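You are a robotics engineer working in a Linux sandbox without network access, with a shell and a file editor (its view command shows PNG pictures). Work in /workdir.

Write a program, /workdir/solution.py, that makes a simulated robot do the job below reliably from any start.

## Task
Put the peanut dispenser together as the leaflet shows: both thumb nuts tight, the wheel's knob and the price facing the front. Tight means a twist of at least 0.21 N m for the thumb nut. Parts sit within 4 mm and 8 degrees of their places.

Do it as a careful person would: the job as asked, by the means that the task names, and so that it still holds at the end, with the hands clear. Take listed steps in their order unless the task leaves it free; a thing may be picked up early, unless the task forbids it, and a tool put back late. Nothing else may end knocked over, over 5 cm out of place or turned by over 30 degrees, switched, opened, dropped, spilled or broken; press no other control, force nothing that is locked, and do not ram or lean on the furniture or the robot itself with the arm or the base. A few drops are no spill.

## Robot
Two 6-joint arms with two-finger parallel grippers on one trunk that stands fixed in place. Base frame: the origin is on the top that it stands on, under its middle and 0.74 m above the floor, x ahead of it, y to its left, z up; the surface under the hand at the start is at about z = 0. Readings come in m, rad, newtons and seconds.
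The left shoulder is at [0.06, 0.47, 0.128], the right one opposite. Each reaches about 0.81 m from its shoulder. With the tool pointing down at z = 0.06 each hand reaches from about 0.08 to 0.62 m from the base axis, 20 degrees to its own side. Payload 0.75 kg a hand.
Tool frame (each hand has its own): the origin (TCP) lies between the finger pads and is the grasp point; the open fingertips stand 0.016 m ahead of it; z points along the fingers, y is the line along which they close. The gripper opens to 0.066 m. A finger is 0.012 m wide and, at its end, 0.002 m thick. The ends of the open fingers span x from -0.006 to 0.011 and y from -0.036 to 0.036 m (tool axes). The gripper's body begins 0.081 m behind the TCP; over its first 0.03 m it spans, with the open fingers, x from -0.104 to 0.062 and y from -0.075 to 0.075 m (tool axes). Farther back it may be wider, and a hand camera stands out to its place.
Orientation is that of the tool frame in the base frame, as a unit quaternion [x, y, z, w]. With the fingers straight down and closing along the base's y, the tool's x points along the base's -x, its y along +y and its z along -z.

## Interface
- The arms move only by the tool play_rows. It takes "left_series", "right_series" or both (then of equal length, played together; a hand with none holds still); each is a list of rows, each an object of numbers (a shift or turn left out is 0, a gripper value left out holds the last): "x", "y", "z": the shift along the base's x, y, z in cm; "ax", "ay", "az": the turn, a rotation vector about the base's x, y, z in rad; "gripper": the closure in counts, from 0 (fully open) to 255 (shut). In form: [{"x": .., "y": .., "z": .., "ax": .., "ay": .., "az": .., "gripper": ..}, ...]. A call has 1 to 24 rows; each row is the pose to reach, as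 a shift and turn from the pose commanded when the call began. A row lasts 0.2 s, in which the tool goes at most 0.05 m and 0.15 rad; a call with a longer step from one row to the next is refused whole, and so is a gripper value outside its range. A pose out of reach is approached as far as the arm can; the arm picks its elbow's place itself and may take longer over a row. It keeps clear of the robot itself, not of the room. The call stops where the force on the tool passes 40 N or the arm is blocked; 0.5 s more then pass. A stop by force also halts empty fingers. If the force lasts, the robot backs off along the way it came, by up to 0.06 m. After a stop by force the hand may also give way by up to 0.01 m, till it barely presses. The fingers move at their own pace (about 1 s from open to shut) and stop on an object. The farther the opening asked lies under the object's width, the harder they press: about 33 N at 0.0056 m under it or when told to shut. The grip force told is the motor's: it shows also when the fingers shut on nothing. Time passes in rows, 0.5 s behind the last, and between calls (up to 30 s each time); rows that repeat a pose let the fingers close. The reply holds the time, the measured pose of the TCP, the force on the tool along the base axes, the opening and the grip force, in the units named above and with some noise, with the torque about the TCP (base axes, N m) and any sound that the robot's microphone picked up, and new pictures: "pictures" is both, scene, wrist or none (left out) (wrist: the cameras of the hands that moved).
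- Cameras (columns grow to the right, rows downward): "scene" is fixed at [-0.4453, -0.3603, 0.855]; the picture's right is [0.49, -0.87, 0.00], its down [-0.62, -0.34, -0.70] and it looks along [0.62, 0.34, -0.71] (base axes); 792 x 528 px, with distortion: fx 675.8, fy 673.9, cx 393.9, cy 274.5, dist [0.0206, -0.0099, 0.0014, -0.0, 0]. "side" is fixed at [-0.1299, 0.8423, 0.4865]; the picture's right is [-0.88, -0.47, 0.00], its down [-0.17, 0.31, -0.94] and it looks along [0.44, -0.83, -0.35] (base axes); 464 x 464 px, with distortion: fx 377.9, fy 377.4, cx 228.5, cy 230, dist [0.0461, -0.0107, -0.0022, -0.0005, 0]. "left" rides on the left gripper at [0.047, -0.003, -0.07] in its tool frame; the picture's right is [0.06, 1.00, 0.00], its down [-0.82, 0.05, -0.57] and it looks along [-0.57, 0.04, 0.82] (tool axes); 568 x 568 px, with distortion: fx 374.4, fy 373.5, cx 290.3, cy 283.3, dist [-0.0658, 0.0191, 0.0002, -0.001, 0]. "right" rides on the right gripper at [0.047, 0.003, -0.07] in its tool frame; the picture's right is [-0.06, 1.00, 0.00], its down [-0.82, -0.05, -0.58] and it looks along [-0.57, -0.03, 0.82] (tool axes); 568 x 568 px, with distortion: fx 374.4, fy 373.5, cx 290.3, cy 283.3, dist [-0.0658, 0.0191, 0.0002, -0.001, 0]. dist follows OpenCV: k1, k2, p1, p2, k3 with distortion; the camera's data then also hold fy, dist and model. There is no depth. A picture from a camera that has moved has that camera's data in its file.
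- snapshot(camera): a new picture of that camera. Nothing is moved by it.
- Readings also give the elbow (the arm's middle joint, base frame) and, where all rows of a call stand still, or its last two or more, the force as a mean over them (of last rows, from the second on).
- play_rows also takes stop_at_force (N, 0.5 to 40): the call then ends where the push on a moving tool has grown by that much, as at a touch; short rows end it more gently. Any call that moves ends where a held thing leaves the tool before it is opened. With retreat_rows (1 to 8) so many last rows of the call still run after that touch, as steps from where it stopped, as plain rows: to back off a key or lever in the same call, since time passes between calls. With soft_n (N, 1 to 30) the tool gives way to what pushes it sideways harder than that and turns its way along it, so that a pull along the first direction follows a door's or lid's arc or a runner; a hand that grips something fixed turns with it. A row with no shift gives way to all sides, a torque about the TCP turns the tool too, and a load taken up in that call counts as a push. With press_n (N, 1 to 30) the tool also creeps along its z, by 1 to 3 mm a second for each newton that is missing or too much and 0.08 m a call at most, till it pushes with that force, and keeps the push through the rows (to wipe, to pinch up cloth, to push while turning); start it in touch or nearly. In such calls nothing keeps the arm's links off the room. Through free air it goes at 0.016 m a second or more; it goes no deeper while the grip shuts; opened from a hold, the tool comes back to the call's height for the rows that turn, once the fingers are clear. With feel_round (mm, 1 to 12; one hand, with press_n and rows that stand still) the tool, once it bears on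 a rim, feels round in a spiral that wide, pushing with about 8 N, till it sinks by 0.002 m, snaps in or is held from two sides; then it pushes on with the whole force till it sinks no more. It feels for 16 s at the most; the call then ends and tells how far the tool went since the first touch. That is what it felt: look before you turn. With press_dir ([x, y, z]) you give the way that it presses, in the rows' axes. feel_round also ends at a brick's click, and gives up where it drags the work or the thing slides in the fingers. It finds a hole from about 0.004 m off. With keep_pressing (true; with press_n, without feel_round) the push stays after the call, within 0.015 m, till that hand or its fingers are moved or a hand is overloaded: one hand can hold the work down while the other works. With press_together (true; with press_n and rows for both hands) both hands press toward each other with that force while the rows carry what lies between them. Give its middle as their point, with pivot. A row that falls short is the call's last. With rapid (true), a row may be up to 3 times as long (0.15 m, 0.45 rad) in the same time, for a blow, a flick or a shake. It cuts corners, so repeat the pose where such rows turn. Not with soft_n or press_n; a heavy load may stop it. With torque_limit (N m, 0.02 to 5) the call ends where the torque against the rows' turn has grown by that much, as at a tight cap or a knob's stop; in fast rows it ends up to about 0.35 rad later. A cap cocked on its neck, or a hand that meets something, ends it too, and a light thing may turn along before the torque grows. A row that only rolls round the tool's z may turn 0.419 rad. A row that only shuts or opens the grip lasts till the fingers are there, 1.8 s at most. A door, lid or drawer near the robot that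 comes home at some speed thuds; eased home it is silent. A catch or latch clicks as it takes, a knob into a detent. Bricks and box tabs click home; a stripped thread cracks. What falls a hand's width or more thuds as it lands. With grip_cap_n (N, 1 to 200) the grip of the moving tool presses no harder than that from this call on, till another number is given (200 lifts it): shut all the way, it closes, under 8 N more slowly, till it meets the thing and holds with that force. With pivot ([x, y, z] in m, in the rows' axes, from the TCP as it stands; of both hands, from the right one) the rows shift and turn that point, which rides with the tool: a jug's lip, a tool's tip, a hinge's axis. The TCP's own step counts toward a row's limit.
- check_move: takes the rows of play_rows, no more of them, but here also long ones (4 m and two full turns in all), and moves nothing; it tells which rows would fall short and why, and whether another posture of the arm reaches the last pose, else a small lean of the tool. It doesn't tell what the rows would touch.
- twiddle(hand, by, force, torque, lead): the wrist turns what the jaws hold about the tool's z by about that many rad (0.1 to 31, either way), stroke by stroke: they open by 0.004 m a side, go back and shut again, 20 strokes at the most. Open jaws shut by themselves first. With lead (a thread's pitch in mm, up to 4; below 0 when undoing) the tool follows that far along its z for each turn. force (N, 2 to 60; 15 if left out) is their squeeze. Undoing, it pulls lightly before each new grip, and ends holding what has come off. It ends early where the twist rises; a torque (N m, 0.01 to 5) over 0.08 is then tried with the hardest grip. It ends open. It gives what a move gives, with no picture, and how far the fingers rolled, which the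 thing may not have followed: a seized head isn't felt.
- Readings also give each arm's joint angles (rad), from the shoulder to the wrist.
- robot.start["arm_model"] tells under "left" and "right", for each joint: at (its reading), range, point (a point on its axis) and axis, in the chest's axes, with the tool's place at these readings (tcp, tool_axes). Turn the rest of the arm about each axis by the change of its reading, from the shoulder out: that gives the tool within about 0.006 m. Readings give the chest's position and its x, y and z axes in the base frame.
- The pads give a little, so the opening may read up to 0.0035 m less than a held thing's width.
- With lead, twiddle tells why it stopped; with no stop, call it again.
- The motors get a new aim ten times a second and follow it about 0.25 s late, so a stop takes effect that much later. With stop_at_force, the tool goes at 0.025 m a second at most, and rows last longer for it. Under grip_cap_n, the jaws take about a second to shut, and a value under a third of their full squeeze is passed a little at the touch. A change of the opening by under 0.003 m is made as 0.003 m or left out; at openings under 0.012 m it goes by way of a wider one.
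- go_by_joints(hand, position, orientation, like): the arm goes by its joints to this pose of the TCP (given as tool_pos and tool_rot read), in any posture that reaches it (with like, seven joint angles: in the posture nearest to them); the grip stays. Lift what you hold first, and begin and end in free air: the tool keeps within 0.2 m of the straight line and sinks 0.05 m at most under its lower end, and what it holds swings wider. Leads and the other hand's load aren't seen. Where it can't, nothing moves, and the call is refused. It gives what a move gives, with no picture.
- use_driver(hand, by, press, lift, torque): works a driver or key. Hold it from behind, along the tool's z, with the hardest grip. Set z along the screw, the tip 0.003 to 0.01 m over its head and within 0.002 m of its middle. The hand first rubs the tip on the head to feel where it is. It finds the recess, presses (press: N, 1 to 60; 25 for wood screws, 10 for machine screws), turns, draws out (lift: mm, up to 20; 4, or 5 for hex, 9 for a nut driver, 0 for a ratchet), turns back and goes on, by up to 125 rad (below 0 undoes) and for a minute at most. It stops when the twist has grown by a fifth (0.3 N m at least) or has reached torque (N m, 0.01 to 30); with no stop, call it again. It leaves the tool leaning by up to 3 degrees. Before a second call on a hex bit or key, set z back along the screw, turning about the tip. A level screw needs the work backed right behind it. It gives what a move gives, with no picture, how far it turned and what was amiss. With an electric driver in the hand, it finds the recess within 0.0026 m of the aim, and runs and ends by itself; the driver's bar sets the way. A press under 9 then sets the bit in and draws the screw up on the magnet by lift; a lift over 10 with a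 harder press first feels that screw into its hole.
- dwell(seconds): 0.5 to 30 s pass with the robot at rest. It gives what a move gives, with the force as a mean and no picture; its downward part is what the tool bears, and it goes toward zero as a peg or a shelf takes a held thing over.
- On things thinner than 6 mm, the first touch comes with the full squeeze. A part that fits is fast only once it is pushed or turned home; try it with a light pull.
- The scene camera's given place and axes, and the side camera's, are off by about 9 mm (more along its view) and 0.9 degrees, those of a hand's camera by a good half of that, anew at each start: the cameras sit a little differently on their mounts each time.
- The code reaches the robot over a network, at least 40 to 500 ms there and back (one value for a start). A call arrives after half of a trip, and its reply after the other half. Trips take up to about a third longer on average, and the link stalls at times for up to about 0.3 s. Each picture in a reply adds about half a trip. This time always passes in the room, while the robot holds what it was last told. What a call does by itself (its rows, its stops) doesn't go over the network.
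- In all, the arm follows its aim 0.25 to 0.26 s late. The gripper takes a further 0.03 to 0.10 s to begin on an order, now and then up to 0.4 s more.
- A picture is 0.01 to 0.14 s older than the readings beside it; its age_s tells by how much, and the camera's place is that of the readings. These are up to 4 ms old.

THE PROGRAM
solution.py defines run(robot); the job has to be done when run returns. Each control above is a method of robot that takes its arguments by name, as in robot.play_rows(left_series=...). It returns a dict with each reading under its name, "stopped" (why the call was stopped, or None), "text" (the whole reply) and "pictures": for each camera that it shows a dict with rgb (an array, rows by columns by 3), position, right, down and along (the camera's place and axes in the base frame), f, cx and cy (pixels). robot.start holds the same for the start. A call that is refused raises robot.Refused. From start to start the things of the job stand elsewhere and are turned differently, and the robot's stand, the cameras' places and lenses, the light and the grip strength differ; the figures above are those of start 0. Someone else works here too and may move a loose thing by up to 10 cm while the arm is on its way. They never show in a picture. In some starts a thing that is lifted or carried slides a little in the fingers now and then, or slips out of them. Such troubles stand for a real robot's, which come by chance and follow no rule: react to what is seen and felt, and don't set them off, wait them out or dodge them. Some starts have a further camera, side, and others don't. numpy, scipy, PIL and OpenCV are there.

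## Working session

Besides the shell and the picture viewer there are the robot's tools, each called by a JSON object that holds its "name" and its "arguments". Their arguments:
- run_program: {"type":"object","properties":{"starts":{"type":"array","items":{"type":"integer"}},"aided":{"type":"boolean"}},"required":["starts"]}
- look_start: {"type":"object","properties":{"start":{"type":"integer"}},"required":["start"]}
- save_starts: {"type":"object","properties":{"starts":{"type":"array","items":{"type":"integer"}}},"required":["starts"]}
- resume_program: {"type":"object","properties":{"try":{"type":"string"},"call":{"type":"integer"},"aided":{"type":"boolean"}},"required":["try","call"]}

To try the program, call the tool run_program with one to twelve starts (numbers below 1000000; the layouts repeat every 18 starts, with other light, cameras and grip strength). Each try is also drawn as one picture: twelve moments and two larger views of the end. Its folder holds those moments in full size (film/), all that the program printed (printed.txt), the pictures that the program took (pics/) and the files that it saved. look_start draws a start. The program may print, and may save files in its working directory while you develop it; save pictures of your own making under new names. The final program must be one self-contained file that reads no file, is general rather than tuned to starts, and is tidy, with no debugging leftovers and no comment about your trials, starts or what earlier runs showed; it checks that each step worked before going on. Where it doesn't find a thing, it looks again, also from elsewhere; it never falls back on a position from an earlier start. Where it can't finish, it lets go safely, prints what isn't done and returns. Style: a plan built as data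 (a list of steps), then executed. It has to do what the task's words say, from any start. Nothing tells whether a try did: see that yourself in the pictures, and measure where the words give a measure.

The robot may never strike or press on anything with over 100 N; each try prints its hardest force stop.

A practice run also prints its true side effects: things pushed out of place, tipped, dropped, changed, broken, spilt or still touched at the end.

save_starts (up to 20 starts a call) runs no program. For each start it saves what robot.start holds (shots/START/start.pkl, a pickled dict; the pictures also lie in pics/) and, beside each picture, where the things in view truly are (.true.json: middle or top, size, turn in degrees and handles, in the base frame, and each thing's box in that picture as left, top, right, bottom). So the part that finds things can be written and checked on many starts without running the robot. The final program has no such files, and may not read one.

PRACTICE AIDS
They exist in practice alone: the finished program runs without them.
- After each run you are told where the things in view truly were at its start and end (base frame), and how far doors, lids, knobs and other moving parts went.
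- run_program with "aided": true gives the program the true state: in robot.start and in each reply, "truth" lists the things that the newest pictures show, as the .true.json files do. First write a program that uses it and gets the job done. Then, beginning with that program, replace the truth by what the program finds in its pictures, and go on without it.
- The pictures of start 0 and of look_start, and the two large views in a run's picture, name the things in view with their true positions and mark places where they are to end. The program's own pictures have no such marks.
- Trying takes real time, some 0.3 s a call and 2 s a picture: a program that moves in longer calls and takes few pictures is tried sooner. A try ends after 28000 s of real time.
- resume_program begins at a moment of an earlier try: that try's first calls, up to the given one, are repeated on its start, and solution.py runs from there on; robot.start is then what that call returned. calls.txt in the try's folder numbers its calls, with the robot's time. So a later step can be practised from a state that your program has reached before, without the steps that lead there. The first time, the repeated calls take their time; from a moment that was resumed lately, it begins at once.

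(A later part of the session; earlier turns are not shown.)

{"name": "look_start", "arguments": {"start": 2}}

```text
time_s: 0.0
left_tool_pos: [0.3954, 0.4695, 0.2031]
left_tool_rot: [0.0, 1.0, 0.0, -0.007]
left_contact_force: [-0.7, -0.1, -0.2]
left_ft_torque: [-0.02, -0.02, 0.01]
left_width: 0.0659
left_grip_force: 0.0
left_joint angles: [0.002, -0.066, 0.0, 1.731, 0.0, 1.491, 0.0]
left_elbow: [0.099, 0.4699, 0.4311]
right_tool_pos: [0.3953, -0.4706, 0.2032]
right_tool_rot: [0.0, 1.0, 0.0, -0.007]
right_contact_force: [-0.5, -0.1, -0.6]
right_ft_torque: [-0.03, 0.01, 0.02]
right_width: 0.0659
right_grip_force: 0.0
right_joint angles: [-0.002, -0.066, 0.0, 1.731, 0.0, 1.491, -0.003]
right_elbow: [0.0998, -0.47, 0.431]
chest position: [-0.0002, -0.0001, 0.1278]
chest axes: [[1.0, 0.0, 0.0], [0.0, 1.0, 0.0], [0.0, 0.0, 1.0]]
pictures: runs/002_start2/pics/000_scene.png, runs/002_start2/pics/000_right.png, runs/002_start2/pics/000_left.png, runs/002_start2/pics/000_side.png
```

View /workdir/runs/002_start2/pics/000_scene.png

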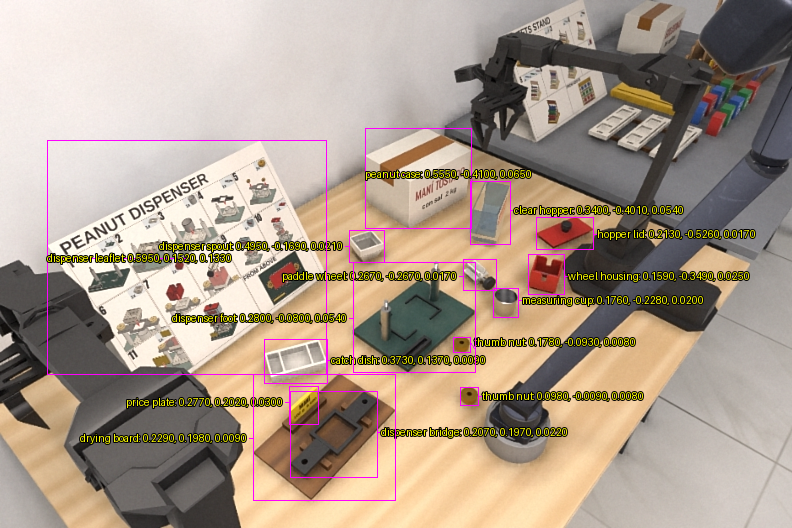

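```bash
cd /workdir; python3 -c "
import cv2
im=cv2.imread('shots/2/pics/000_scene.png')[130:400,40:340]
cv2.imwrite('v/a.png',cv2.resize(im,None,fx=4,fy=4,interpolation=cv2.INTER_CUBIC))
"
```

```text
(no output)
```

View /workdir/v/a.png

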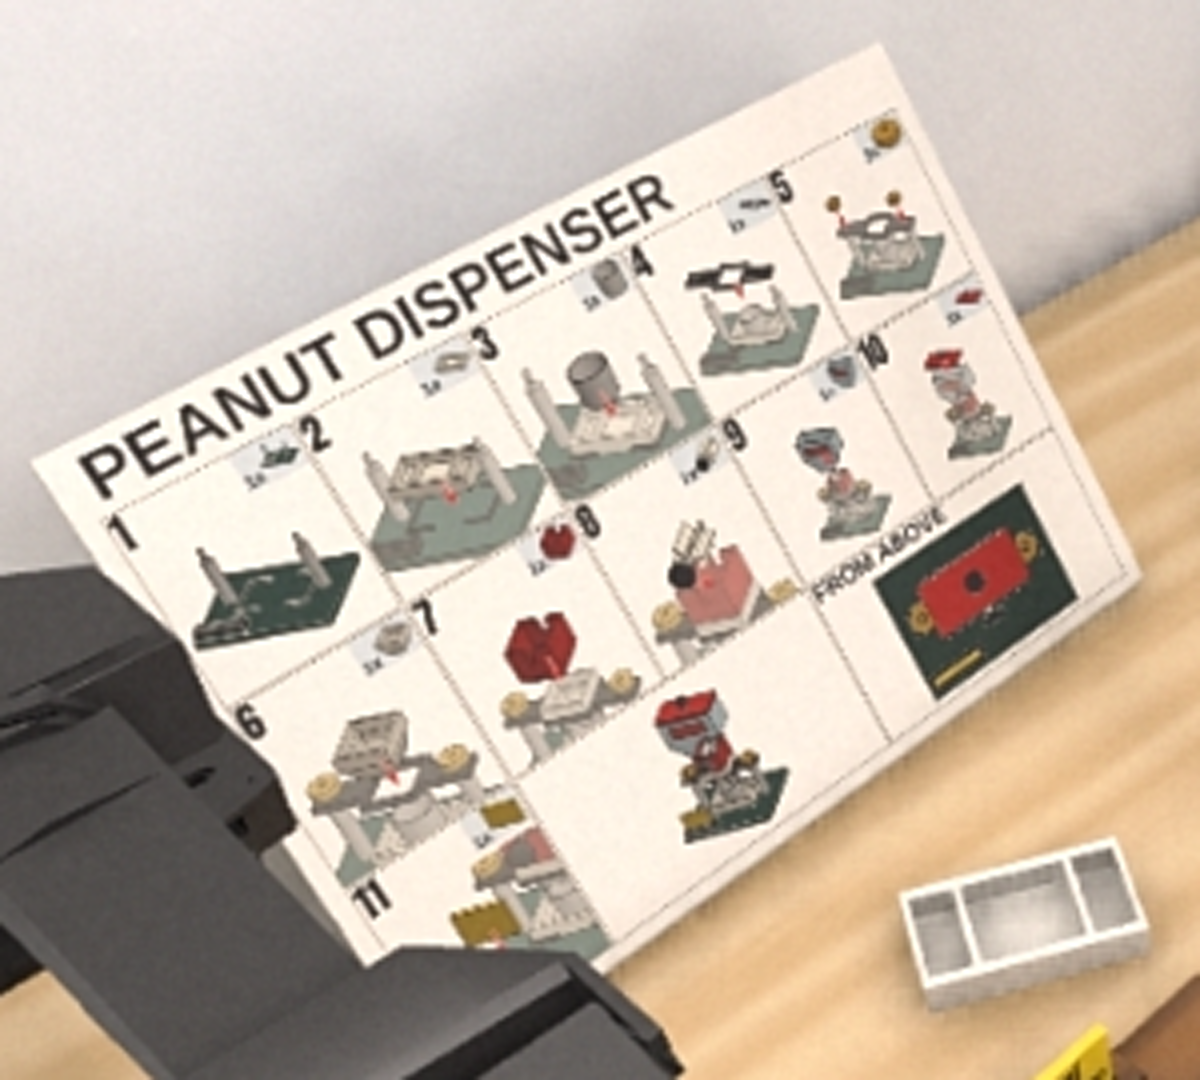

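```bash
mkdir -p /workdir/dev; cd /workdir; cat > dev/base0.py <<'EOF'
import numpy as np, pickle, time
from scipy.spatial.transform import Rotation as Rot
def rv(v): return Rot.from_rotvec(v).as_matrix()
def rz(a): return rv([0,0,a])
def ry(a): return rv([0,a,0])
DOWN=np.diag([-1.,1,-1])
class Rig:
    def __init__(s,robot):
        s.r=robot; s.last=robot.start; s.log=[]
        s.cmd={h:s.pose(h) for h in('left','right')}
    def pose(s,h):
        return np.array(s.last[h+'_tool_pos']),Rot.from_quat(s.last[h+'_tool_rot']).as_matrix()
    def go(s,h,p,R,grip=None,v=0.04,w=0.12,hold=1,**kw):
        p0,R0=s.cmd[h]; d=np.array(p)-p0; a=Rot.from_matrix(R@R0.T).as_rotvec()
        n=max(1,int(np.ceil(max(np.linalg.norm(d)/v,np.linalg.norm(a)/w))))
        if n+hold>24:
            s.go(h,p0+d/2,rv(a/2)@R0,grip,v,w,0,**kw); return s.go(h,p,R,grip,v,w,hold,**kw)
        rows=[]
        for i in range(1,n+1+hold):
            f=min(1,i/n); r=dict(zip(('x','y','z','ax','ay','az'),map(float,np.r_[d*100*f,a*f])))
            if grip is not None: r['gripper']=grip
            rows.append(r)
        s.last=s.r.play_rows(**{h+'_series':rows},**kw)
        s.cmd[h]=(np.array(p,float),R)
        pm,Rm=s.pose(h)
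        print(h,'to',np.round(p,3),'err mm',np.round((pm-p)*1000,1),'deg',np.round(np.degrees(Rot.from_matrix(Rm@R.T).as_rotvec()),1),'F',s.last[h+'_contact_force'],'stop',s.last['stopped'],'t',s.last['time_s'])
        return s.last
    def snap(s,c,tag=''):
        r=s.r.snapshot(camera=c)
        s.log.append((tag,c,r,{k:v for k,v in s.last.items() if k!='pictures'}))
        return r
    def save(s): pickle.dump(s.log,open('log.pkl','wb'))
EOF
cat > dev/e1.py <<'EOF'
def run(robot):
    import os,sys
    print(os.getcwd(),os.cpu_count(),sys.version)
    g=Rig(robot)
    r=g.go('left',[0.35,0.4,0.25],DOWN)
    print(r['text']); print(r.keys())
    r=g.snap('left'); print(r['text']); print(r.keys())
    R=ry(-np.radians(25))@DOWN
    for p in ([0.42,0.28,0.26],[0.42,0.15,0.26],[0.42,0.02,0.26],[0.47,0.02,0.24],[0.47,0.15,0.24],[0.47,0.28,0.24],[0.43,0.28,0.17],[0.43,0.15,0.17],[0.43,0.02,0.17],[0.42,0.02,0.12],[0.42,0.15,0.12],[0.42,0.28,0.12]):
        g.go('left',p,R); g.snap('left','leaflet')
    g.go('left',[0.3,0.4,0.25],DOWN)
    g.save()
EOF
cat dev/base0.py dev/e1.py > solution.py
```

```text
(no output)
```

{"name": "run_program", "arguments": {"starts": [2], "aided": true}}

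```text
start 2: the program ran to its end; ended at 29 s after 27 calls; force stops 0; side effects: none; picture: runs/003_start2/film.png
truly, at the start (base frame, m): catch dish middle [0.373, 0.137, 0.009], turned 62.0 degrees; measuring cup middle [0.176, -0.228, 0.02], turned -8.0 degrees; dispenser bridge middle [0.207, 0.197, 0.022], turned -86.0 degrees; price plate middle [0.277, 0.202, 0.03], turned -86.0 degrees; dispenser spout middle [0.495, -0.169, 0.021], turned -108.0 degrees; wheel housing middle [0.159, -0.349, 0.025], turned -160.0 degrees; paddle wheel middle [0.267, -0.267, 0.017], turned -104.0 degrees; clear hopper middle [0.34, -0.401, 0.054], turned 112.0 degrees; hopper lid middle [0.213, -0.526, 0.017], turned -106.0 degrees; thumb nut middle [0.098, -0.009, 0.008], turned -58.0 degrees; thumb nut middle [0.178, -0.093, 0.008], turned 2.0 degrees; peanut case middle [0.555, -0.41, 0.065], turned -95.0 degrees; drying board middle [0.229, 0.198, 0.009], turned -86.0 degrees; dispenser leaflet middle [0.595, 0.152, 0.133], turned -87.0 degrees; dispenser foot middle [0.28, -0.08, 0.054], turned -90.0 degrees
truly, at the end (base frame, m): catch dish middle [0.373, 0.137, 0.009], turned 62.0 degrees; measuring cup middle [0.176, -0.228, 0.02], turned -8.0 degrees; dispenser bridge middle [0.207, 0.197, 0.022], turned -86.0 degrees; price plate middle [0.277, 0.202, 0.03], turned -86.0 degrees; dispenser spout middle [0.495, -0.169, 0.021], turned -108.0 degrees; wheel housing middle [0.159, -0.349, 0.025], turned -160.0 degrees; paddle wheel middle [0.267, -0.267, 0.017], turned -104.0 degrees; clear hopper middle [0.34, -0.401, 0.054], turned 112.0 degrees; hopper lid middle [0.213, -0.526, 0.017], turned -106.0 degrees; thumb nut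 middle [0.098, -0.009, 0.008], turned -58.0 degrees; thumb nut middle [0.178, -0.093, 0.008], turned 2.0 degrees; peanut case middle [0.555, -0.41, 0.065], turned -95.0 degrees; drying board middle [0.229, 0.198, 0.009], turned -86.0 degrees
659
left_grip_force: 0.1
left_joint angles: [0.234, -0.187, 0.0, 1.723, -0.002, 1.625, 0.229]
left_elbow: [0.0629, 0.4689, 0.4339]
right_tool_pos: [0.3952, -0.4707, 0.2033]
right_tool_rot: [0.0, 1.0, 0.0, -0.008]
right_contact_force: [-3.6, -0.2, -2.0]
right_ft_torque: [0.06, -0.28, 0.01]
right_width: 0.0659
right_grip_force: 0.1
right_joint angles: [-0.002, -0.066, 0.0, 1.731, 0.0, 1.492, -0.003]
right_elbow: [0.0998, -0.47, 0.431]
left joints allow a turn about the tool's z of: [3.142, -2.793]
chest position: [-0.0002, -0.0001, 0.1278]
chest axes: [[1.0, 0.0, 0.0], [0.0, 1.0, 0.0], [0.0, 0.0, 1.0]]
dict_keys(['stopped', 'text', 'time_s', 'left_tool_pos', 'left_tool_rot', 'left_contact_force', 'left_ft_torque', 'left_width', 'left_grip_force', 'left_joint angles', 'left_elbow', 'right_tool_pos', 'right_tool_rot', 'right_contact_force', 'right_ft_torque', 'right_width', 'right_grip_force', 'right_joint angles', 'right_elbow', "left joints allow a turn about the tool's z of", 'chest position', 'chest axes', 'truth', 'pictures'])
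taken
dict_keys(['stopped', 'text', 'taken', 'truth', 'pictures'])
left to [0.42 0.28 0.26] err mm [-1.9  2.  -3.2] deg [0.7 0.5 0.1] F [-7.5, 4.8, -3.2] stop None t 3.7
left to [0.42 0.15 0.26] err mm [-0.8  1.8 -3. ] deg [0.8 0.2 0.1] F [-7.2, 7.9, -5.7] stop None t 5.8
left to [0.42 0.02 0.26] err mm [ 0.7 10.8 -3.6] deg [ 0.8 -0.1  0.1] F [-2.1, 5.3, -1.6] stop None t 7.9
left to [0.47 0.02 0.24] err mm [-43.1  13.1  12.5] deg [ 1.  -0.1  0.1] F [-1.7, 2.4, 1.4] stop None t 9.3
left to [0.47 0.15 0.24] err mm [-40.2  10.9   6.2] deg [1.3 0.4 0.3] F [8.9, -10.1, 5.2] stop None t 11.6
left to [0.47 0.28 0.24] err mm [-41.   11.1  10.8] deg [0.9 0.4 0.3] F [8.5, -5.2, 4.1] stop None t 13.7
left to [0.43 0.28 0.17] err mm [-43.1  12.2  12.1] deg [0.8 0.4 0.3] F [7.5, -5.4, 2.2] stop None t 15.7
left to [0.43 0.15 0.17] err mm [-45.2  15.3  12.2] deg [ 0.8  0.  -0.1] F [-5.5, 8.2, -2.8] stop None t 17.9
left to [0.43 0.02 0.17] err mm [-44.5  14.8  10.1] deg [ 1.   0.  -0.1] F [-6.3, 13.2, -4.5] stop None t 20.0
left to [0.42 0.02 0.12] err mm [-42.7  14.3  12.9] deg [ 0.8 -0.2  0.3] F [2.0, -4.1, 3.5] stop None t 21.8
left to [0.42 0.15 0.12] err mm [-44.3  12.2   8.2] deg [1.2 0.3 0.4] F [6.4, -9.4, -0.2] stop None t 23.9
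left to [0.42 0.28 0.12] err mm [-44.   12.3  12.9] deg [0.8 0.2 0.1] F [6.8, -6.1, 1.2] stop None t 26.1
left to [0.3  0.4  0.25] err mm [-43.6  13.   12.8] deg [0.5 0.5 0. ] F [0.5, -0.5, -4.1] stop None t 28.6
```

```bash
cd /workdir; ls -R runs/003_start2 | head -80; head -30 runs/003_start2/printed.txt; cat runs/003_start2/calls.txt | head; python3 -c "
import pickle,cv2,numpy as np
L=pickle.load(open('runs/003_start2/log.pkl','rb'))
ims=[cv2.rotate(l[2]['pictures']['left']['rgb'][...,::-1],cv2.ROTATE_180) for l in L[1:]]
cv2.imwrite('v/a.jpg',np.vstack([np.hstack(ims[k:k+3]) for k in (0,6,9)]),[1,90])
print(L[1][2]['text'],L[1][2]['taken'])
"
```

```text
runs/003_start2:
calls.txt
film
film.png
log.pkl
pics
printed.txt
solution.py

runs/003_start2/film:
00_0s.png
01_0s.png
02_6s.png
03_6s.png
04_12s.png
05_12s.png
06_18s.png
07_18s.png
08_24s.png
09_24s.png
10_29s.png
11_29s.png

runs/003_start2/pics:
000_left.json
000_left.png
000_right.json
000_right.png
000_scene.json
000_scene.png
000_side.json
000_side.png
002_left.json
002_left.png
004_left.json
004_left.png
007_left.json
007_left.png
009_left.json
009_left.png
011_left.json
011_left.png
014_left.json
014_left.png
016_left.json
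016_left.png
018_left.json
018_left.png
021_left.json
021_left.png
023_left.json
023_left.png
025_left.json
025_left.png
028_left.json
028_left.png
030_left.json
030_left.png
/workdir/runs/003_start2 2 3.13.15 (main, Aug  5 2026, 12:25:43) [GCC 15.3.0]
left to [0.35 0.4  0.25] err mm [ 0.7  0.9 -5.2] deg [ 0.3  1.  -0.2] F [-0.2, -0.1, -4.4] stop None t 1.5
time_s: 1.5
left_tool_pos: [0.3507, 0.4009, 0.2448]
left_tool_rot: [0.002, 1.0, 0.003, -0.009]
left_contact_force: [-0.2, -0.1, -4.4]
left_ft_torque: [-0.16, -0.23, -0.01]
left_width: 0.0659
left_grip_force: 0.1
left_joint angles: [0.234, -0.187, 0.0, 1.723, -0.002, 1.625, 0.229]
left_elbow: [0.0629, 0.4689, 0.4339]
right_tool_pos: [0.3952, -0.4707, 0.2033]
right_tool_rot: [0.0, 1.0, 0.0, -0.008]
right_contact_force: [-3.6, -0.2, -2.0]
right_ft_torque: [0.06, -0.28, 0.01]
right_width: 0.0659
right_grip_force: 0.1
right_joint angles: [-0.002, -0.066, 0.0, 1.731, 0.0, 1.492, -0.003]
right_elbow: [0.0998, -0.47, 0.431]
left joints allow a turn about the tool's z of: [3.142, -2.793]
chest position: [-0.0002, -0.0001, 0.1278]
chest axes: [[1.0, 0.0, 0.0], [0.0, 1.0, 0.0], [0.0, 0.0, 1.0]]
dict_keys(['stopped', 'text', 'time_s', 'left_tool_pos', 'left_tool_rot', 'left_contact_force', 'left_ft_torque', 'left_width', 'left_grip_force', 'left_joint angles', 'left_elbow', 'right_tool_pos', 'right_tool_rot', 'right_contact_force', 'right_ft_torque', 'right_width', 'right_grip_force', 'right_joint angles', 'right_elbow', "left joints allow a turn about the tool's z of", 'chest position', 'chest axes', 'truth', 'pictures'])
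taken
dict_keys(['stopped', 'text', 'taken', 'truth', 'pictures'])
left to [0.42 0.28 0.26] err mm [-1.9  2.  -3.2] deg [0.7 0.5 0.1] F [-7.5, 4.8, -3.2] stop None t 3.7
left to [0.42 0.15 0.26] err mm [-0.8  1.8 -3. ] deg [0.8 0.2 0.1] F [-7.2, 7.9, -5.7] stop None t 5.8
left to [0.42 0.02 0.26] err mm [ 0.7 10.8 -3.6] deg [ 0.8 -0.1  0.1] F [-2.1, 5.3, -1.6] stop None t 7.9
left to [0.47 0.02 0.24] err mm [-43.1  13.1  12.5] deg [ 1.  -0.1  0.1] F [-1.7, 2.4, 1.4] stop None t 9.3
left to [0.47 0.15 0.24] err mm [-40.2  10.9   6.2] deg [1.3 0.4 0.3] F [8.9, -10.1, 5.2] stop None t 11.6
1 1.5 s play_rows
2 1.8 s snapshot
3 3.7 s play_rows
4 3.9 s snapshot
5 5.8 s play_rows
6 6.1 s snapshot
7 7.9 s play_rows
8 8.2 s snapshot
9 9.3 s play_rows
10 9.5 s snapshot
taken 
```

View /workdir/v/a.jpg

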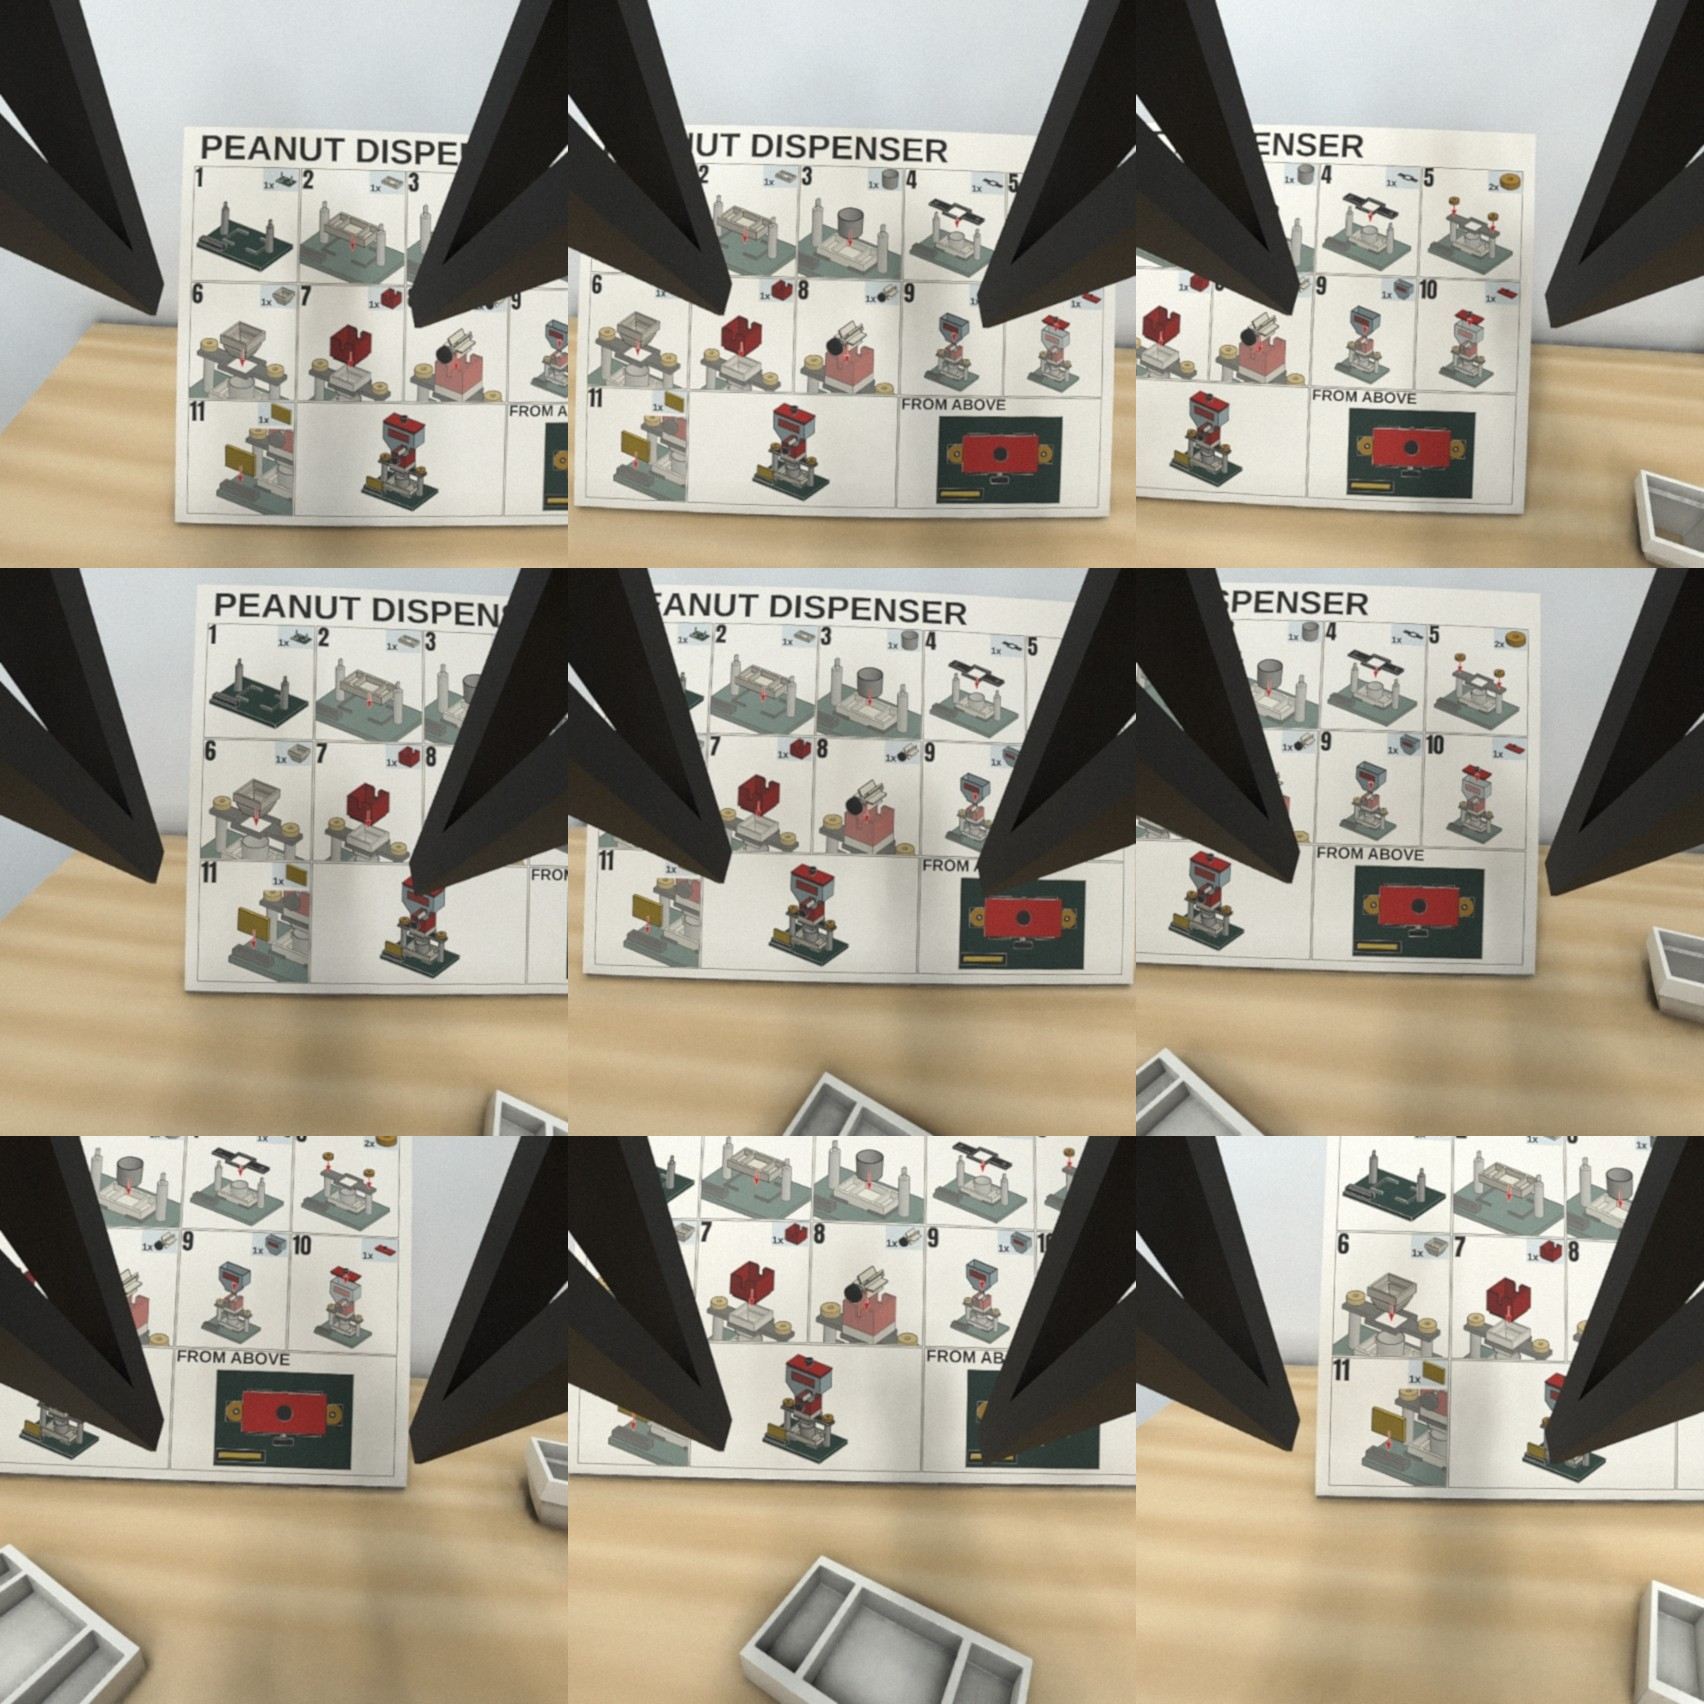

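```bash
cd /workdir; cat > dev/base1.py <<'EOF'
import numpy as np, pickle, time
from scipy.spatial.transform import Rotation as Rot
def rv(v): return Rot.from_rotvec(v).as_matrix()
def rx(a): return rv([a,0,0])
def rz(a): return rv([0,0,a])
def ry(a): return rv([0,a,0])
DOWN=np.diag([-1.,1,-1])
SH={'left':np.array([0.06,0.47,0.128]),'right':np.array([0.06,-0.47,0.128])}
L1=np.hypot(.3,.06);A1=np.arctan2(.06,.3);L2=.3;L3=.1997
LO=np.array([-3,-1.75,0.45,-3,-1.8,-3]);HI=np.array([3,1.2,3.05,3,2.15,3])
def fk(h,q):
    R=rz(q[0]); e=SH[h]+R@ry(q[1]+A1)@[0,0,L1]
    R=R@ry(q[1]+q[2]); w=e+R@[0,0,L2]
    R=R@rz(q[3])@ry(q[4])@rz(q[5])
    return w+R[:,2]*L3,R
def ik(h,p,R):
    w=p-R[:,2]*L3-SH[h]; d=np.linalg.norm(w)
    if d>L1+L2-1e-3 or d<0.05: return None
    q0=np.arctan2(w[1],w[0]); a=np.arctan2(np.hypot(w[0],w[1]),w[2])
    q1=a-np.arccos((L1**2+d*d-L2**2)/(2*L1*d))-A1
    q2=a+np.arccos((L2**2+d*d-L1**2)/(2*L2*d))-q1
    M=(rz(q0)@ry(q1+q2)).T@R
    q=np.array([q0,q1,q2,np.arctan2(M[1,2],M[0,2]),np.arccos(np.clip(M[2,2],-1,1)),np.arctan2(M[2,1],-M[2,0])])
    return q if (q>LO).all() and (q<HI).all() else None
class Rig:
    def __init__(s,robot):
        s.r=robot; s.last=robot.start; s.log=[]
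        s.cmd={h:s.pose(h) for h in('left','right')}
        s.log.append(('start',None,robot.start,None))
    def pose(s,h):
        return np.array(s.last[h+'_tool_pos']),Rot.from_quat(s.last[h+'_tool_rot']).as_matrix()
    def play(s,h,path,grip=None,quiet=False,**kw):
        while path:
            part,path=path[:20],path[20:]
            p0,R0=s.cmd[h]; rows=[]
            for p,R in part:
                r=dict(zip(('x','y','z','ax','ay','az'),map(float,np.r_[(p-p0)*100,Rot.from_matrix(R@R0.T).as_rotvec()])))
                if grip is not None: r['gripper']=grip
                rows.append(r)
            s.last=s.r.play_rows(**{h+'_series':rows},**kw)
            s.cmd[h]=(p,R)
            if s.last['stopped']: print('STOP',s.last['text']); s.cmd[h]=s.pose(h); break
        pm,Rm=s.pose(h)
        if not quiet: print(h,'to',np.round(p,3),'err mm',np.round((pm-p)*1000,1),'deg',np.round(np.degrees(Rot.from_matrix(Rm@R.T).as_rotvec()),1),'F',s.last[h+'_contact_force'],'w',s.last[h+'_width'],'t',s.last['time_s'])
        return s.last
    def go(s,h,p,R,grip=None,v=0.04,w=0.12,hold=1,**kw):
        p=np.array(p,float); p0,R0=s.cmd[h]; d=p-p0; a=Rot.from_matrix(R@R0.T).as_rotvec()
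        n=max(1,int(np.ceil(max(np.linalg.norm(d)/v,np.linalg.norm(a)/w))))
        return s.play(h,[(p0+d*min(1,i/n),rv(a*min(1,i/n))@R0) for i in range(1,n+1+hold)],grip,**kw)
    def goj(s,h,p,R,zmin=0.16,hold=2,**kw):
        p=np.array(p,float); q0=ik(h,*s.cmd[h]); q1=ik(h,p,R)
        if q0 is None: return s.go(h,p,R,hold=hold,**kw)
        ts=np.linspace(0,1,200); P=[fk(h,q0+(q1-q0)*t) for t in ts]
        path=[]; last=s.cmd[h]
        for a,b in P:
            if np.linalg.norm(a-last[0])>0.04 or Rot.from_matrix(b@last[1].T).magnitude()>0.12: last=(a,b); path.append(last)
        return s.play(h,path+[(p,R)]*(1+hold),**kw)
    def snap(s,c,tag=''):
        r=s.r.snapshot(camera=c)
        s.log.append((tag,c,r,{k:v for k,v in s.last.items() if k!='pictures'}))
        return r
    def save(s): pickle.dump(s.log,open('log.pkl','wb'))
CAMP=np.array([0.047,0,-0.07]);CAMA=np.array([-0.574,0,0.819])
def view(P,az,tilt,D):
    R=rz(az)@ry(-tilt)@DOWN
    return np.array(P)-R@CAMA*D-R@CAMP,R
def truth(robot):
    T={}
    for t in robot.start['truth']:
        n=t['name'].split()[-1]
        T[n+'2' if n in T else n]=t
    return T
EOF
cat > dev/e2.py <<'EOF'
def run(robot):
    g=Rig(robot); T=truth(robot)
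    print(list(T))
    for h in ('left','right'): print(g.last[h+'_joint angles'],ik(h,*g.pose(h)))
    for h,names in (('left',['dish','bridge','plate']),('right',['foot','cup','spout','housing','wheel','hopper','lid','nut2'])):
        home=g.cmd[h]
        for n in names:
            c=np.array(T[n]['centre']); D=dict(foot=0.25,bridge=0.19,hopper=0.21,lid=0.17,nut2=0.14).get(n,0.16)
            if n=='foot': c[2]=0.04
            a0=np.arctan2(c[1]-SH[h][1],c[0]-SH[h][0])
            for az,tilt in ((0,-33),(-140,0),(-70,0),(0,0),(70,0),(140,0),(0,25)):
                p,R=view(c,a0+np.radians(az),np.radians(tilt),D)
                if ik(h,p,R) is None: print('skip',n,az,tilt); continue
                up=p.copy(); up[2]=max(p[2],0.17)
                if ik(h,up,R) is None: up=p
                g.goj(h,up,R,hold=0,quiet=True); g.go(h,p,R,hold=2); g.snap(h,n); g.go(h,up,R,hold=0,quiet=True)
        g.goj(h,*home)
    g.save()
EOF
cat dev/base1.py dev/e2.py > solution.py
```

```text
(no output)
```

{"name": "run_program", "arguments": {"starts": [2], "aided": true}}

```text
start 2: the program ran to its end; ended at 507 s after 303 calls; force stops 0; side effects: none; picture: runs/004_start2/film.png
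truly, at the start (base frame, m): catch dish middle [0.373, 0.137, 0.009], turned 62.0 degrees; measuring cup middle [0.176, -0.228, 0.02], turned -8.0 degrees; dispenser bridge middle [0.207, 0.197, 0.022], turned -86.0 degrees; price plate middle [0.277, 0.202, 0.03], turned -86.0 degrees; dispenser spout middle [0.495, -0.169, 0.021], turned -108.0 degrees; wheel housing middle [0.159, -0.349, 0.025], turned -160.0 degrees; paddle wheel middle [0.267, -0.267, 0.017], turned -104.0 degrees; clear hopper middle [0.34, -0.401, 0.054], turned 112.0 degrees; hopper lid middle [0.213, -0.526, 0.017], turned -106.0 degrees; thumb nut middle [0.098, -0.009, 0.008], turned -58.0 degrees; thumb nut middle [0.178, -0.093, 0.008], turned 2.0 degrees; peanut case middle [0.555, -0.41, 0.065], turned -95.0 degrees; drying board middle [0.229, 0.198, 0.009], turned -86.0 degrees; dispenser leaflet middle [0.595, 0.152, 0.133], turned -87.0 degrees; dispenser foot middle [0.28, -0.08, 0.054], turned -90.0 degrees
truly, at the end (base frame, m): catch dish middle [0.373, 0.137, 0.009], turned 62.0 degrees; measuring cup middle [0.176, -0.228, 0.02], turned -8.0 degrees; dispenser bridge middle [0.207, 0.197, 0.022], turned -86.0 degrees; price plate middle [0.277, 0.202, 0.03], turned -86.0 degrees; dispenser spout middle [0.495, -0.169, 0.021], turned -108.0 degrees; wheel housing middle [0.159, -0.349, 0.025], turned -160.0 degrees; paddle wheel middle [0.267, -0.267, 0.017], turned -104.0 degrees; clear hopper middle [0.34, -0.401, 0.054], turned 112.0 degrees; hopper lid middle [0.213, -0.526, 0.017], turned -106.0 degrees; thumb nut middle [0.098, -0.009, 0.008], turned -58.0 degrees; thumb nut middle [0.178, -0.093, 0.008], turned 2.0 degrees; peanut case middle [0.555, -0.41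, 0.065], turned -95.0 degrees; drying board middle [0.229, 0.198, 0.009], turned -86.0 degrees; dispenser leaflet middle [0.595, 0.152, 0.133], turned -87.0 degrees
.3
right to [ 0.334 -0.402  0.18 ] err mm [-1.9  0.4 48.2] deg [-0.  -0.4  0.1] F [-8.0, -2.7, -3.0] w 0.0659 t 367.2
right to [ 0.383 -0.342  0.156] err mm [ 1.5 -0.7 46.3] deg [-1.1  1.7  0.2] F [8.6, 2.9, 3.0] w 0.0659 t 374.7
right to [ 0.299 -0.34   0.156] err mm [ 0.3 -0.3 49.3] deg [-1.4  0.3 -0.2] F [6.7, 4.6, 4.2] w 0.0659 t 380.2
right to [ 0.269 -0.419  0.156] err mm [ 0.3 -0.5 50.6] deg [ 0.1 -0.1 -0.4] F [5.1, 1.7, 3.5] w 0.0659 t 385.7
right to [ 0.332 -0.474  0.156] err mm [-0.9 -0.5 51.6] deg [0.7 0.4 0.1] F [1.5, 0.5, 4.5] w 0.0659 t 391.3
right to [ 0.406 -0.433  0.156] err mm [-1.3 -0.5 52.2] deg [ 0.3  1.3 -0.3] F [1.0, -0.3, 3.8] w 0.0659 t 396.8
right to [ 0.233 -0.427  0.115] err mm [-0.1 -1.  51.1] deg [ 0.  -0.2 -0.1] F [3.8, 0.1, 3.9] w 0.0659 t 404.5
right to [ 0.209 -0.524  0.103] err mm [-0.8 -0.  53.6] deg [-0.2 -1.   0.2] F [1.7, 0.3, 4.0] w 0.0659 t 410.4
right to [ 0.261 -0.509  0.086] err mm [-0.9  0.2 53.8] deg [-0.3  1.   0.3] F [0.3, -0.3, 4.7] w 0.0659 t 418.5
right to [ 0.213 -0.475  0.086] err mm [-0.8 -0.2 53.5] deg [-0.8  0.2  0. ] F [0.3, 0.2, 4.1] w 0.0659 t 424.8
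right to [ 0.166 -0.509  0.086] err mm [-0.7 -0.1 52.5] deg [-0.2 -0.5 -0.1] F [1.7, -1.2, 3.5] w 0.0659 t 431.1
right to [ 0.18  -0.565  0.086] err mm [-1.5 -0.1 52.7] deg [ 0.7 -0.3 -0.2] F [-0.1, -1.3, 4.7] w 0.0659 t 437.4
right to [ 0.238 -0.57   0.086] err mm [-0.6  1.  51.6] deg [ 0.8  0.7 -0.2] F [0.3, 0.2, 4.1] w 0.0659 t 443.8
right to [ 0.142 -0.5    0.058] err mm [-1.9 -0.5 56.4] deg [-0.4 -0.4 -0.4] F [2.3, -0.7, 4.7] w 0.0659 t 451.7
right to [ 0.177 -0.096  0.064] err mm [ 31.6 -33.4  76.7] deg [ 4.4 -1.9 -6.2] F [0.9, 2.2, 3.9] w 0.0659 t 459.0
right to [ 0.165 -0.062  0.053] err mm [ 31.6 -34.7  77.8] deg [-4.  -4.6 -5.2] F [-0.2, 1.3, 3.9] w 0.0659 t 467.4
right to [ 0.145 -0.095  0.053] err mm [ 30.3 -34.   78.2] deg [ 3.2 -4.7 -5.3] F [0.5, 1.7, 3.4] w 0.0659 t 473.7
right to [ 0.168 -0.125  0.053] err mm [ 32.3 -34.4  77.3] deg [ 5.3  1.3 -5.6] F [0.1, 1.2, 4.4] w 0.0659 t 480.0
right to [ 0.205 -0.113  0.053] err mm [ 31.1 -35.2  79. ] deg [ 0.2  6.1 -5.6] F [0.5, 1.4, 3.9] w 0.0659 t 486.3
right to [ 0.206 -0.075  0.053] err mm [ 31.4 -34.   77.3] deg [-6.1  2.9 -5.7] F [0.5, 1.4, 3.7] w 0.0659 t 492.6
right to [ 0.163 -0.14   0.034] err mm [ 30.5 -35.6  78.7] deg [ 6.1  3.5 -3.6] F [0.9, 0.3, 4.6] w 0.0659 t 501.0
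right to [ 0.395 -0.471  0.203] err mm [ 31.3 -32.8  72.7] deg [ 3.2 -4.1 -5.5] F [-8.7, 1.7, -6.5] w 0.0659 t 506.6
```

```bash
cd /workdir; head -50 runs/004_start2/printed.txt | cut -c1-150; cat > dev/mont.py <<'EOF'
import pickle,cv2,numpy as np,sys
def mont(ims,cols,path,scale=1):
    h=max(i.shape[0] for i in ims); w=max(i.shape[1] for i in ims)
    ims=[np.pad(i,((0,h-i.shape[0]),(0,w-i.shape[1]),(0,0))) for i in ims]
    while len(ims)%cols: ims.append(np.zeros_like(ims[0]))
    im=np.vstack([np.hstack(ims[k:k+cols]) for k in range(0,len(ims),cols)])
    if scale!=1: im=cv2.resize(im,None,fx=scale,fy=scale,interpolation=cv2.INTER_AREA if scale<1 else cv2.INTER_CUBIC)
    cv2.imwrite(path,im,[1,90])
if __name__=='__main__':
    L=pickle.load(open(sys.argv[1],'rb'))
    ims=[]
    for i,l in enumerate(L):
        if l[0] in sys.argv[2].split(','):
            im=cv2.rotate(np.ascontiguousarray(l[2]['pictures'][l[1]]['rgb'][...,::-1]),cv2.ROTATE_180)
            cv2.putText(im,str(i),(5,20),0,.7,(0,255,0),2); ims.append(im)
    mont(ims,int(sys.argv[3]),'v/a.jpg',float(sys.argv[4]) if len(sys.argv)>4 else 1)
EOF
python3 dev/mont.py runs/004_start2/log.pkl foot 3
```

```text
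['dish', 'cup', 'bridge', 'plate', 'spout', 'housing', 'wheel', 'hopper', 'lid', 'nut', 'nut2', 'case', 'board', 'leaflet', 'foot']
[0.002, -0.066, 0.0, 1.731, 0.0, 1.491, 0.0] [-1.47843302e-03 -6.77211385e-02  1.73396925e+00 -2.07658875e-05
  1.48934430e+00 -1.47659859e-03]
[-0.002, -0.066, 0.0, 1.731, 0.0, 1.491, -0.003] [-1.77464379e-03 -6.80772990e-02  1.73403768e+00 -2.49258389e-05
  1.48963202e+00 -1.77244902e-03]
left to [0.37  0.14  0.085] err mm [-1.3  1.5 -1.1] deg [-0.  -0.  -0.2] F [-11.6, 11.9, -1.5] w 0.0659 t 4.1
left to [0.418 0.132 0.07 ] err mm [-0.4  0.1  2.3] deg [0.6 1.6 0.2] F [1.7, -2.2, 3.1] w 0.0659 t 12.0
left to [0.393 0.177 0.07 ] err mm [-0.3 -0.8  3. ] deg [-0.5  0.6 -0.2] F [1.6, -1.9, 2.9] w 0.0659 t 18.3
left to [0.342 0.17  0.07 ] err mm [1.1 1.2 4.1] deg [-0.5 -0.3 -0.4] F [1.3, -1.6, 4.3] w 0.0659 t 24.7
left to [0.332 0.119 0.07 ] err mm [1.2 1.4 3.9] deg [ 0.8 -0.3 -0. ] F [1.8, -2.1, 3.0] w 0.0659 t 31.0
left to [0.376 0.092 0.07 ] err mm [-0.8  0.7  2.7] deg [ 1.6  0.4 -0.3] F [1.6, -1.8, 3.6] w 0.0659 t 37.4
left to [0.327 0.185 0.045] err mm [-0.3 -0.1  3.4] deg [-0.3 -0.3 -0.1] F [0.7, -0.5, 4.1] w 0.0659 t 45.9
left to [0.204 0.202 0.128] err mm [1.5 0.1 4.2] deg [-0.5 -0.5 -0.1] F [0.8, -1.2, 5.0] w 0.0659 t 52.0
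left to [0.265 0.174 0.108] err mm [-0.4  0.5  3.8] deg [ 0.6  1.2 -0.2] F [0.6, -2.3, 4.5] w 0.0659 t 59.9
left to [0.248 0.243 0.108] err mm [0.  0.4 4.8] deg [-0.5  0.5 -0.3] F [0.0, -1.4, 4.3] w 0.0659 t 65.8
left to [0.178 0.252 0.108] err mm [0.8 0.4 4.9] deg [-0.5 -0.2 -0.1] F [1.2, -1.2, 3.6] w 0.0659 t 71.7
left to [0.146 0.188 0.108] err mm [1.4 0.3 5.7] deg [ 0.3 -0.8 -0.2] F [0.8, -1.7, 4.4] w 0.0659 t 77.6
left to [0.194 0.136 0.108] err mm [ 1.  -0.5  4.3] deg [ 1.3 -0.1 -0.3] F [0.4, -1.4, 3.8] w 0.0659 t 83.5
left to [0.163 0.278 0.073] err mm [0.7 0.7 6.1] deg [-0.6 -0.2  0.1] F [2.2, -0.6, 4.9] w 0.0659 t 91.6
left to [0.274 0.205 0.106] err mm [ 0.4 -0.4  4.4] deg [-0.4 -0.3  0.1] F [1.8, -1.8, 3.2] w 0.0659 t 97.7
left to [0.321 0.193 0.091] err mm [ 0.3 -0.5  2.7] deg [0.5 1.2 0.2] F [0.4, -1.9, 3.7] w 0.0659 t 105.6
left to [0.3   0.24  0.091] err mm [1.  0.1 5.5] deg [-0.7  0.7 -0. ] F [0.2, -0.7, 4.0] w 0.0659 t 111.5
left to [0.249 0.237 0.091] err mm [0.5 1.7 5.5] deg [-0.4 -0.3  0.1] F [0.8, -1.7, 4.4] w 0.0659 t 117.4
left to [0.235 0.187 0.091] err mm [0.1 1.2 3.9] deg [ 0.4 -0.5 -0.1] F [0.2, -1.4, 3.9] w 0.0659 t 123.3
left to [0.276 0.157 0.091] err mm [0.1 0.8 5.7] deg [ 1.3  0.2 -0.1] F [0.5, -0.9, 3.5] w 0.0659 t 129.2
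left to [0.235 0.254 0.066] err mm [-0.1  1.   5.2] deg [-0.6 -0.3 -0.2] F [0.5, -0.8, 4.0] w 0.0659 t 137.2
left to [0.395 0.47  0.203] err mm [-3.  -0.9  0. ] deg [ 0.1 -0.1 -0.3] F [-7.6, 0.2, -4.3] w 0.0659 t 142.0
skip foot 0 -33
right to [0.262 0.015 0.175] err mm [ 0.8 -1.2 -2.8] deg [-1.7  0.2  0.3] F [-4.2, -8.9, -2.7] w 0.0659 t 146.9
right to [ 0.185 -0.064  0.175] err mm [ 1.2  0.7 -7. ] deg [-1.8 -0.5 -0.2] F [3.2, 10.6, 1.5] w 0.0659 t 152.4
right to [ 0.233 -0.164  0.175] err mm [-0.5  0.7 -3. ] deg [-0.7  0.3 -0.2] F [4.3, 8.4, 2.4] w 0.0659 t 157.9
right to [ 0.343 -0.153  0.175] err mm [-1.6 -1.2 -1.1] deg [-0.2  1.2 -0.3] F [-6.2, -6.5, -3.0] w 0.0659 t 163.4
right to [ 0.37  -0.046  0.175] err mm [ 1.4 -1.8 -2. ] deg [-1.3  1.4 -0.2] F [-8.8, -14.0, -5.5] w 0.0659 t 168.9
right to [ 0.209 -0.206  0.121] err mm [ 0.  -1.   3.9] deg [ 0.7 -0.1  0.1] F [0.0, -0.3, 4.4] w 0.0659 t 176.6
right to [ 0.174 -0.232  0.096] err mm [ 1.6 -1.3  4.5] deg [ 0.6 -0.4 -0.2] F [0.4, 0.6, 3.7] w 0.0659 t 182.4
right to [ 0.165 -0.185  0.081] err mm [ 0.4 -0.1  4.9] deg [-1.3 -0.  -0. ] F [-0.3, 1.8, 3.3] w 0.0659 t 190.6
right to [ 0.131 -0.224  0.081] err mm [-0.3 -0.5  4.8] deg [-0.3 -0.8  0.1] F [-0.8, 0.8, 4.1] w 0.0659 t 196.9
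right to [ 0.157 -0.268  0.081] err mm [ 0.8 -0.4  5.7] deg [ 0.6 -0.3  0.1] F [-1.0, 0.9, 3.9] w 0.0659 t 203.2
right to [ 0.207 -0.26   0.081] err mm [ 0.6 -0.4  4.7] deg [0.2 0.5 0.1] F [0.8, 1.5, 3.6] w 0.0659 t 209.5
right to [ 0.217 -0.209  0.081] err mm [0.1 0.3 4.1] deg [-0.8  0.8 -0. ] F [0.5, 1.0, 4.2] w 0.0659 t 215.8
right to [ 0.147 -0.288  0.056] err mm [-0.8 -0.1  5.1] deg [0.6 0.1 0.2] F [-0.4, 0.1, 4.2] w 0.0659 t 224.4
skip spout 0 -33
right to [ 0.507 -0.126  0.082] err mm [-1.6 -1.2 -3.4] deg [-1.7  0.9  0.4] F [-14.5, -12.1, -2.2] w 0.0659 t 233.9
right to [ 0.458 -0.143  0.082] err mm [-0.4 -1.1  0.2] deg [-0.9 -0.1  0. ] F [2.5, 1.7, 4.0] w 0.0659 t 239.8
right to [ 0.458 -0.195  0.082] err mm [-0.1 -0.4  2.2] deg [-0.  -0.4  0.2] F [1.0, 1.0, 3.2] w 0.0659 t 246.1
right to [ 0.506 -0.212  0.082] err mm [-0.4  0.2  0.9] deg [0.4 0.9 0.1] F [1.5, 1.0, 3.8] w 0.0659 t 252.5
right to [ 0.54  -0.173  0.082] err mm [-2.1 -3.1 -3.4] deg [-0.7  2.2 -0.5] F [-14.1, -8.6, -1.9] w 0.0659 t 258.4
right to [ 0.44  -0.207  0.057] err mm [-0.5  0.   3.9] deg [ 0.3 -0.2  0.2] F [0.4, 0.8, 3.3] w 0.0659 t 266.3
right to [ 0.156 -0.352  0.101] err mm [1.3 0.9 5.6] deg [ 0.8 -0.9 -0.1] F [0.5, 0.6, 4.4] w 0.0659 t 272.2
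right to [ 0.158 -0.304  0.086] err mm [ 0.5 -0.4  5.4] deg [-0.9  0.1  0.1] F [0.4, 0.8, 5.1] w 0.0659 t 280.5
```

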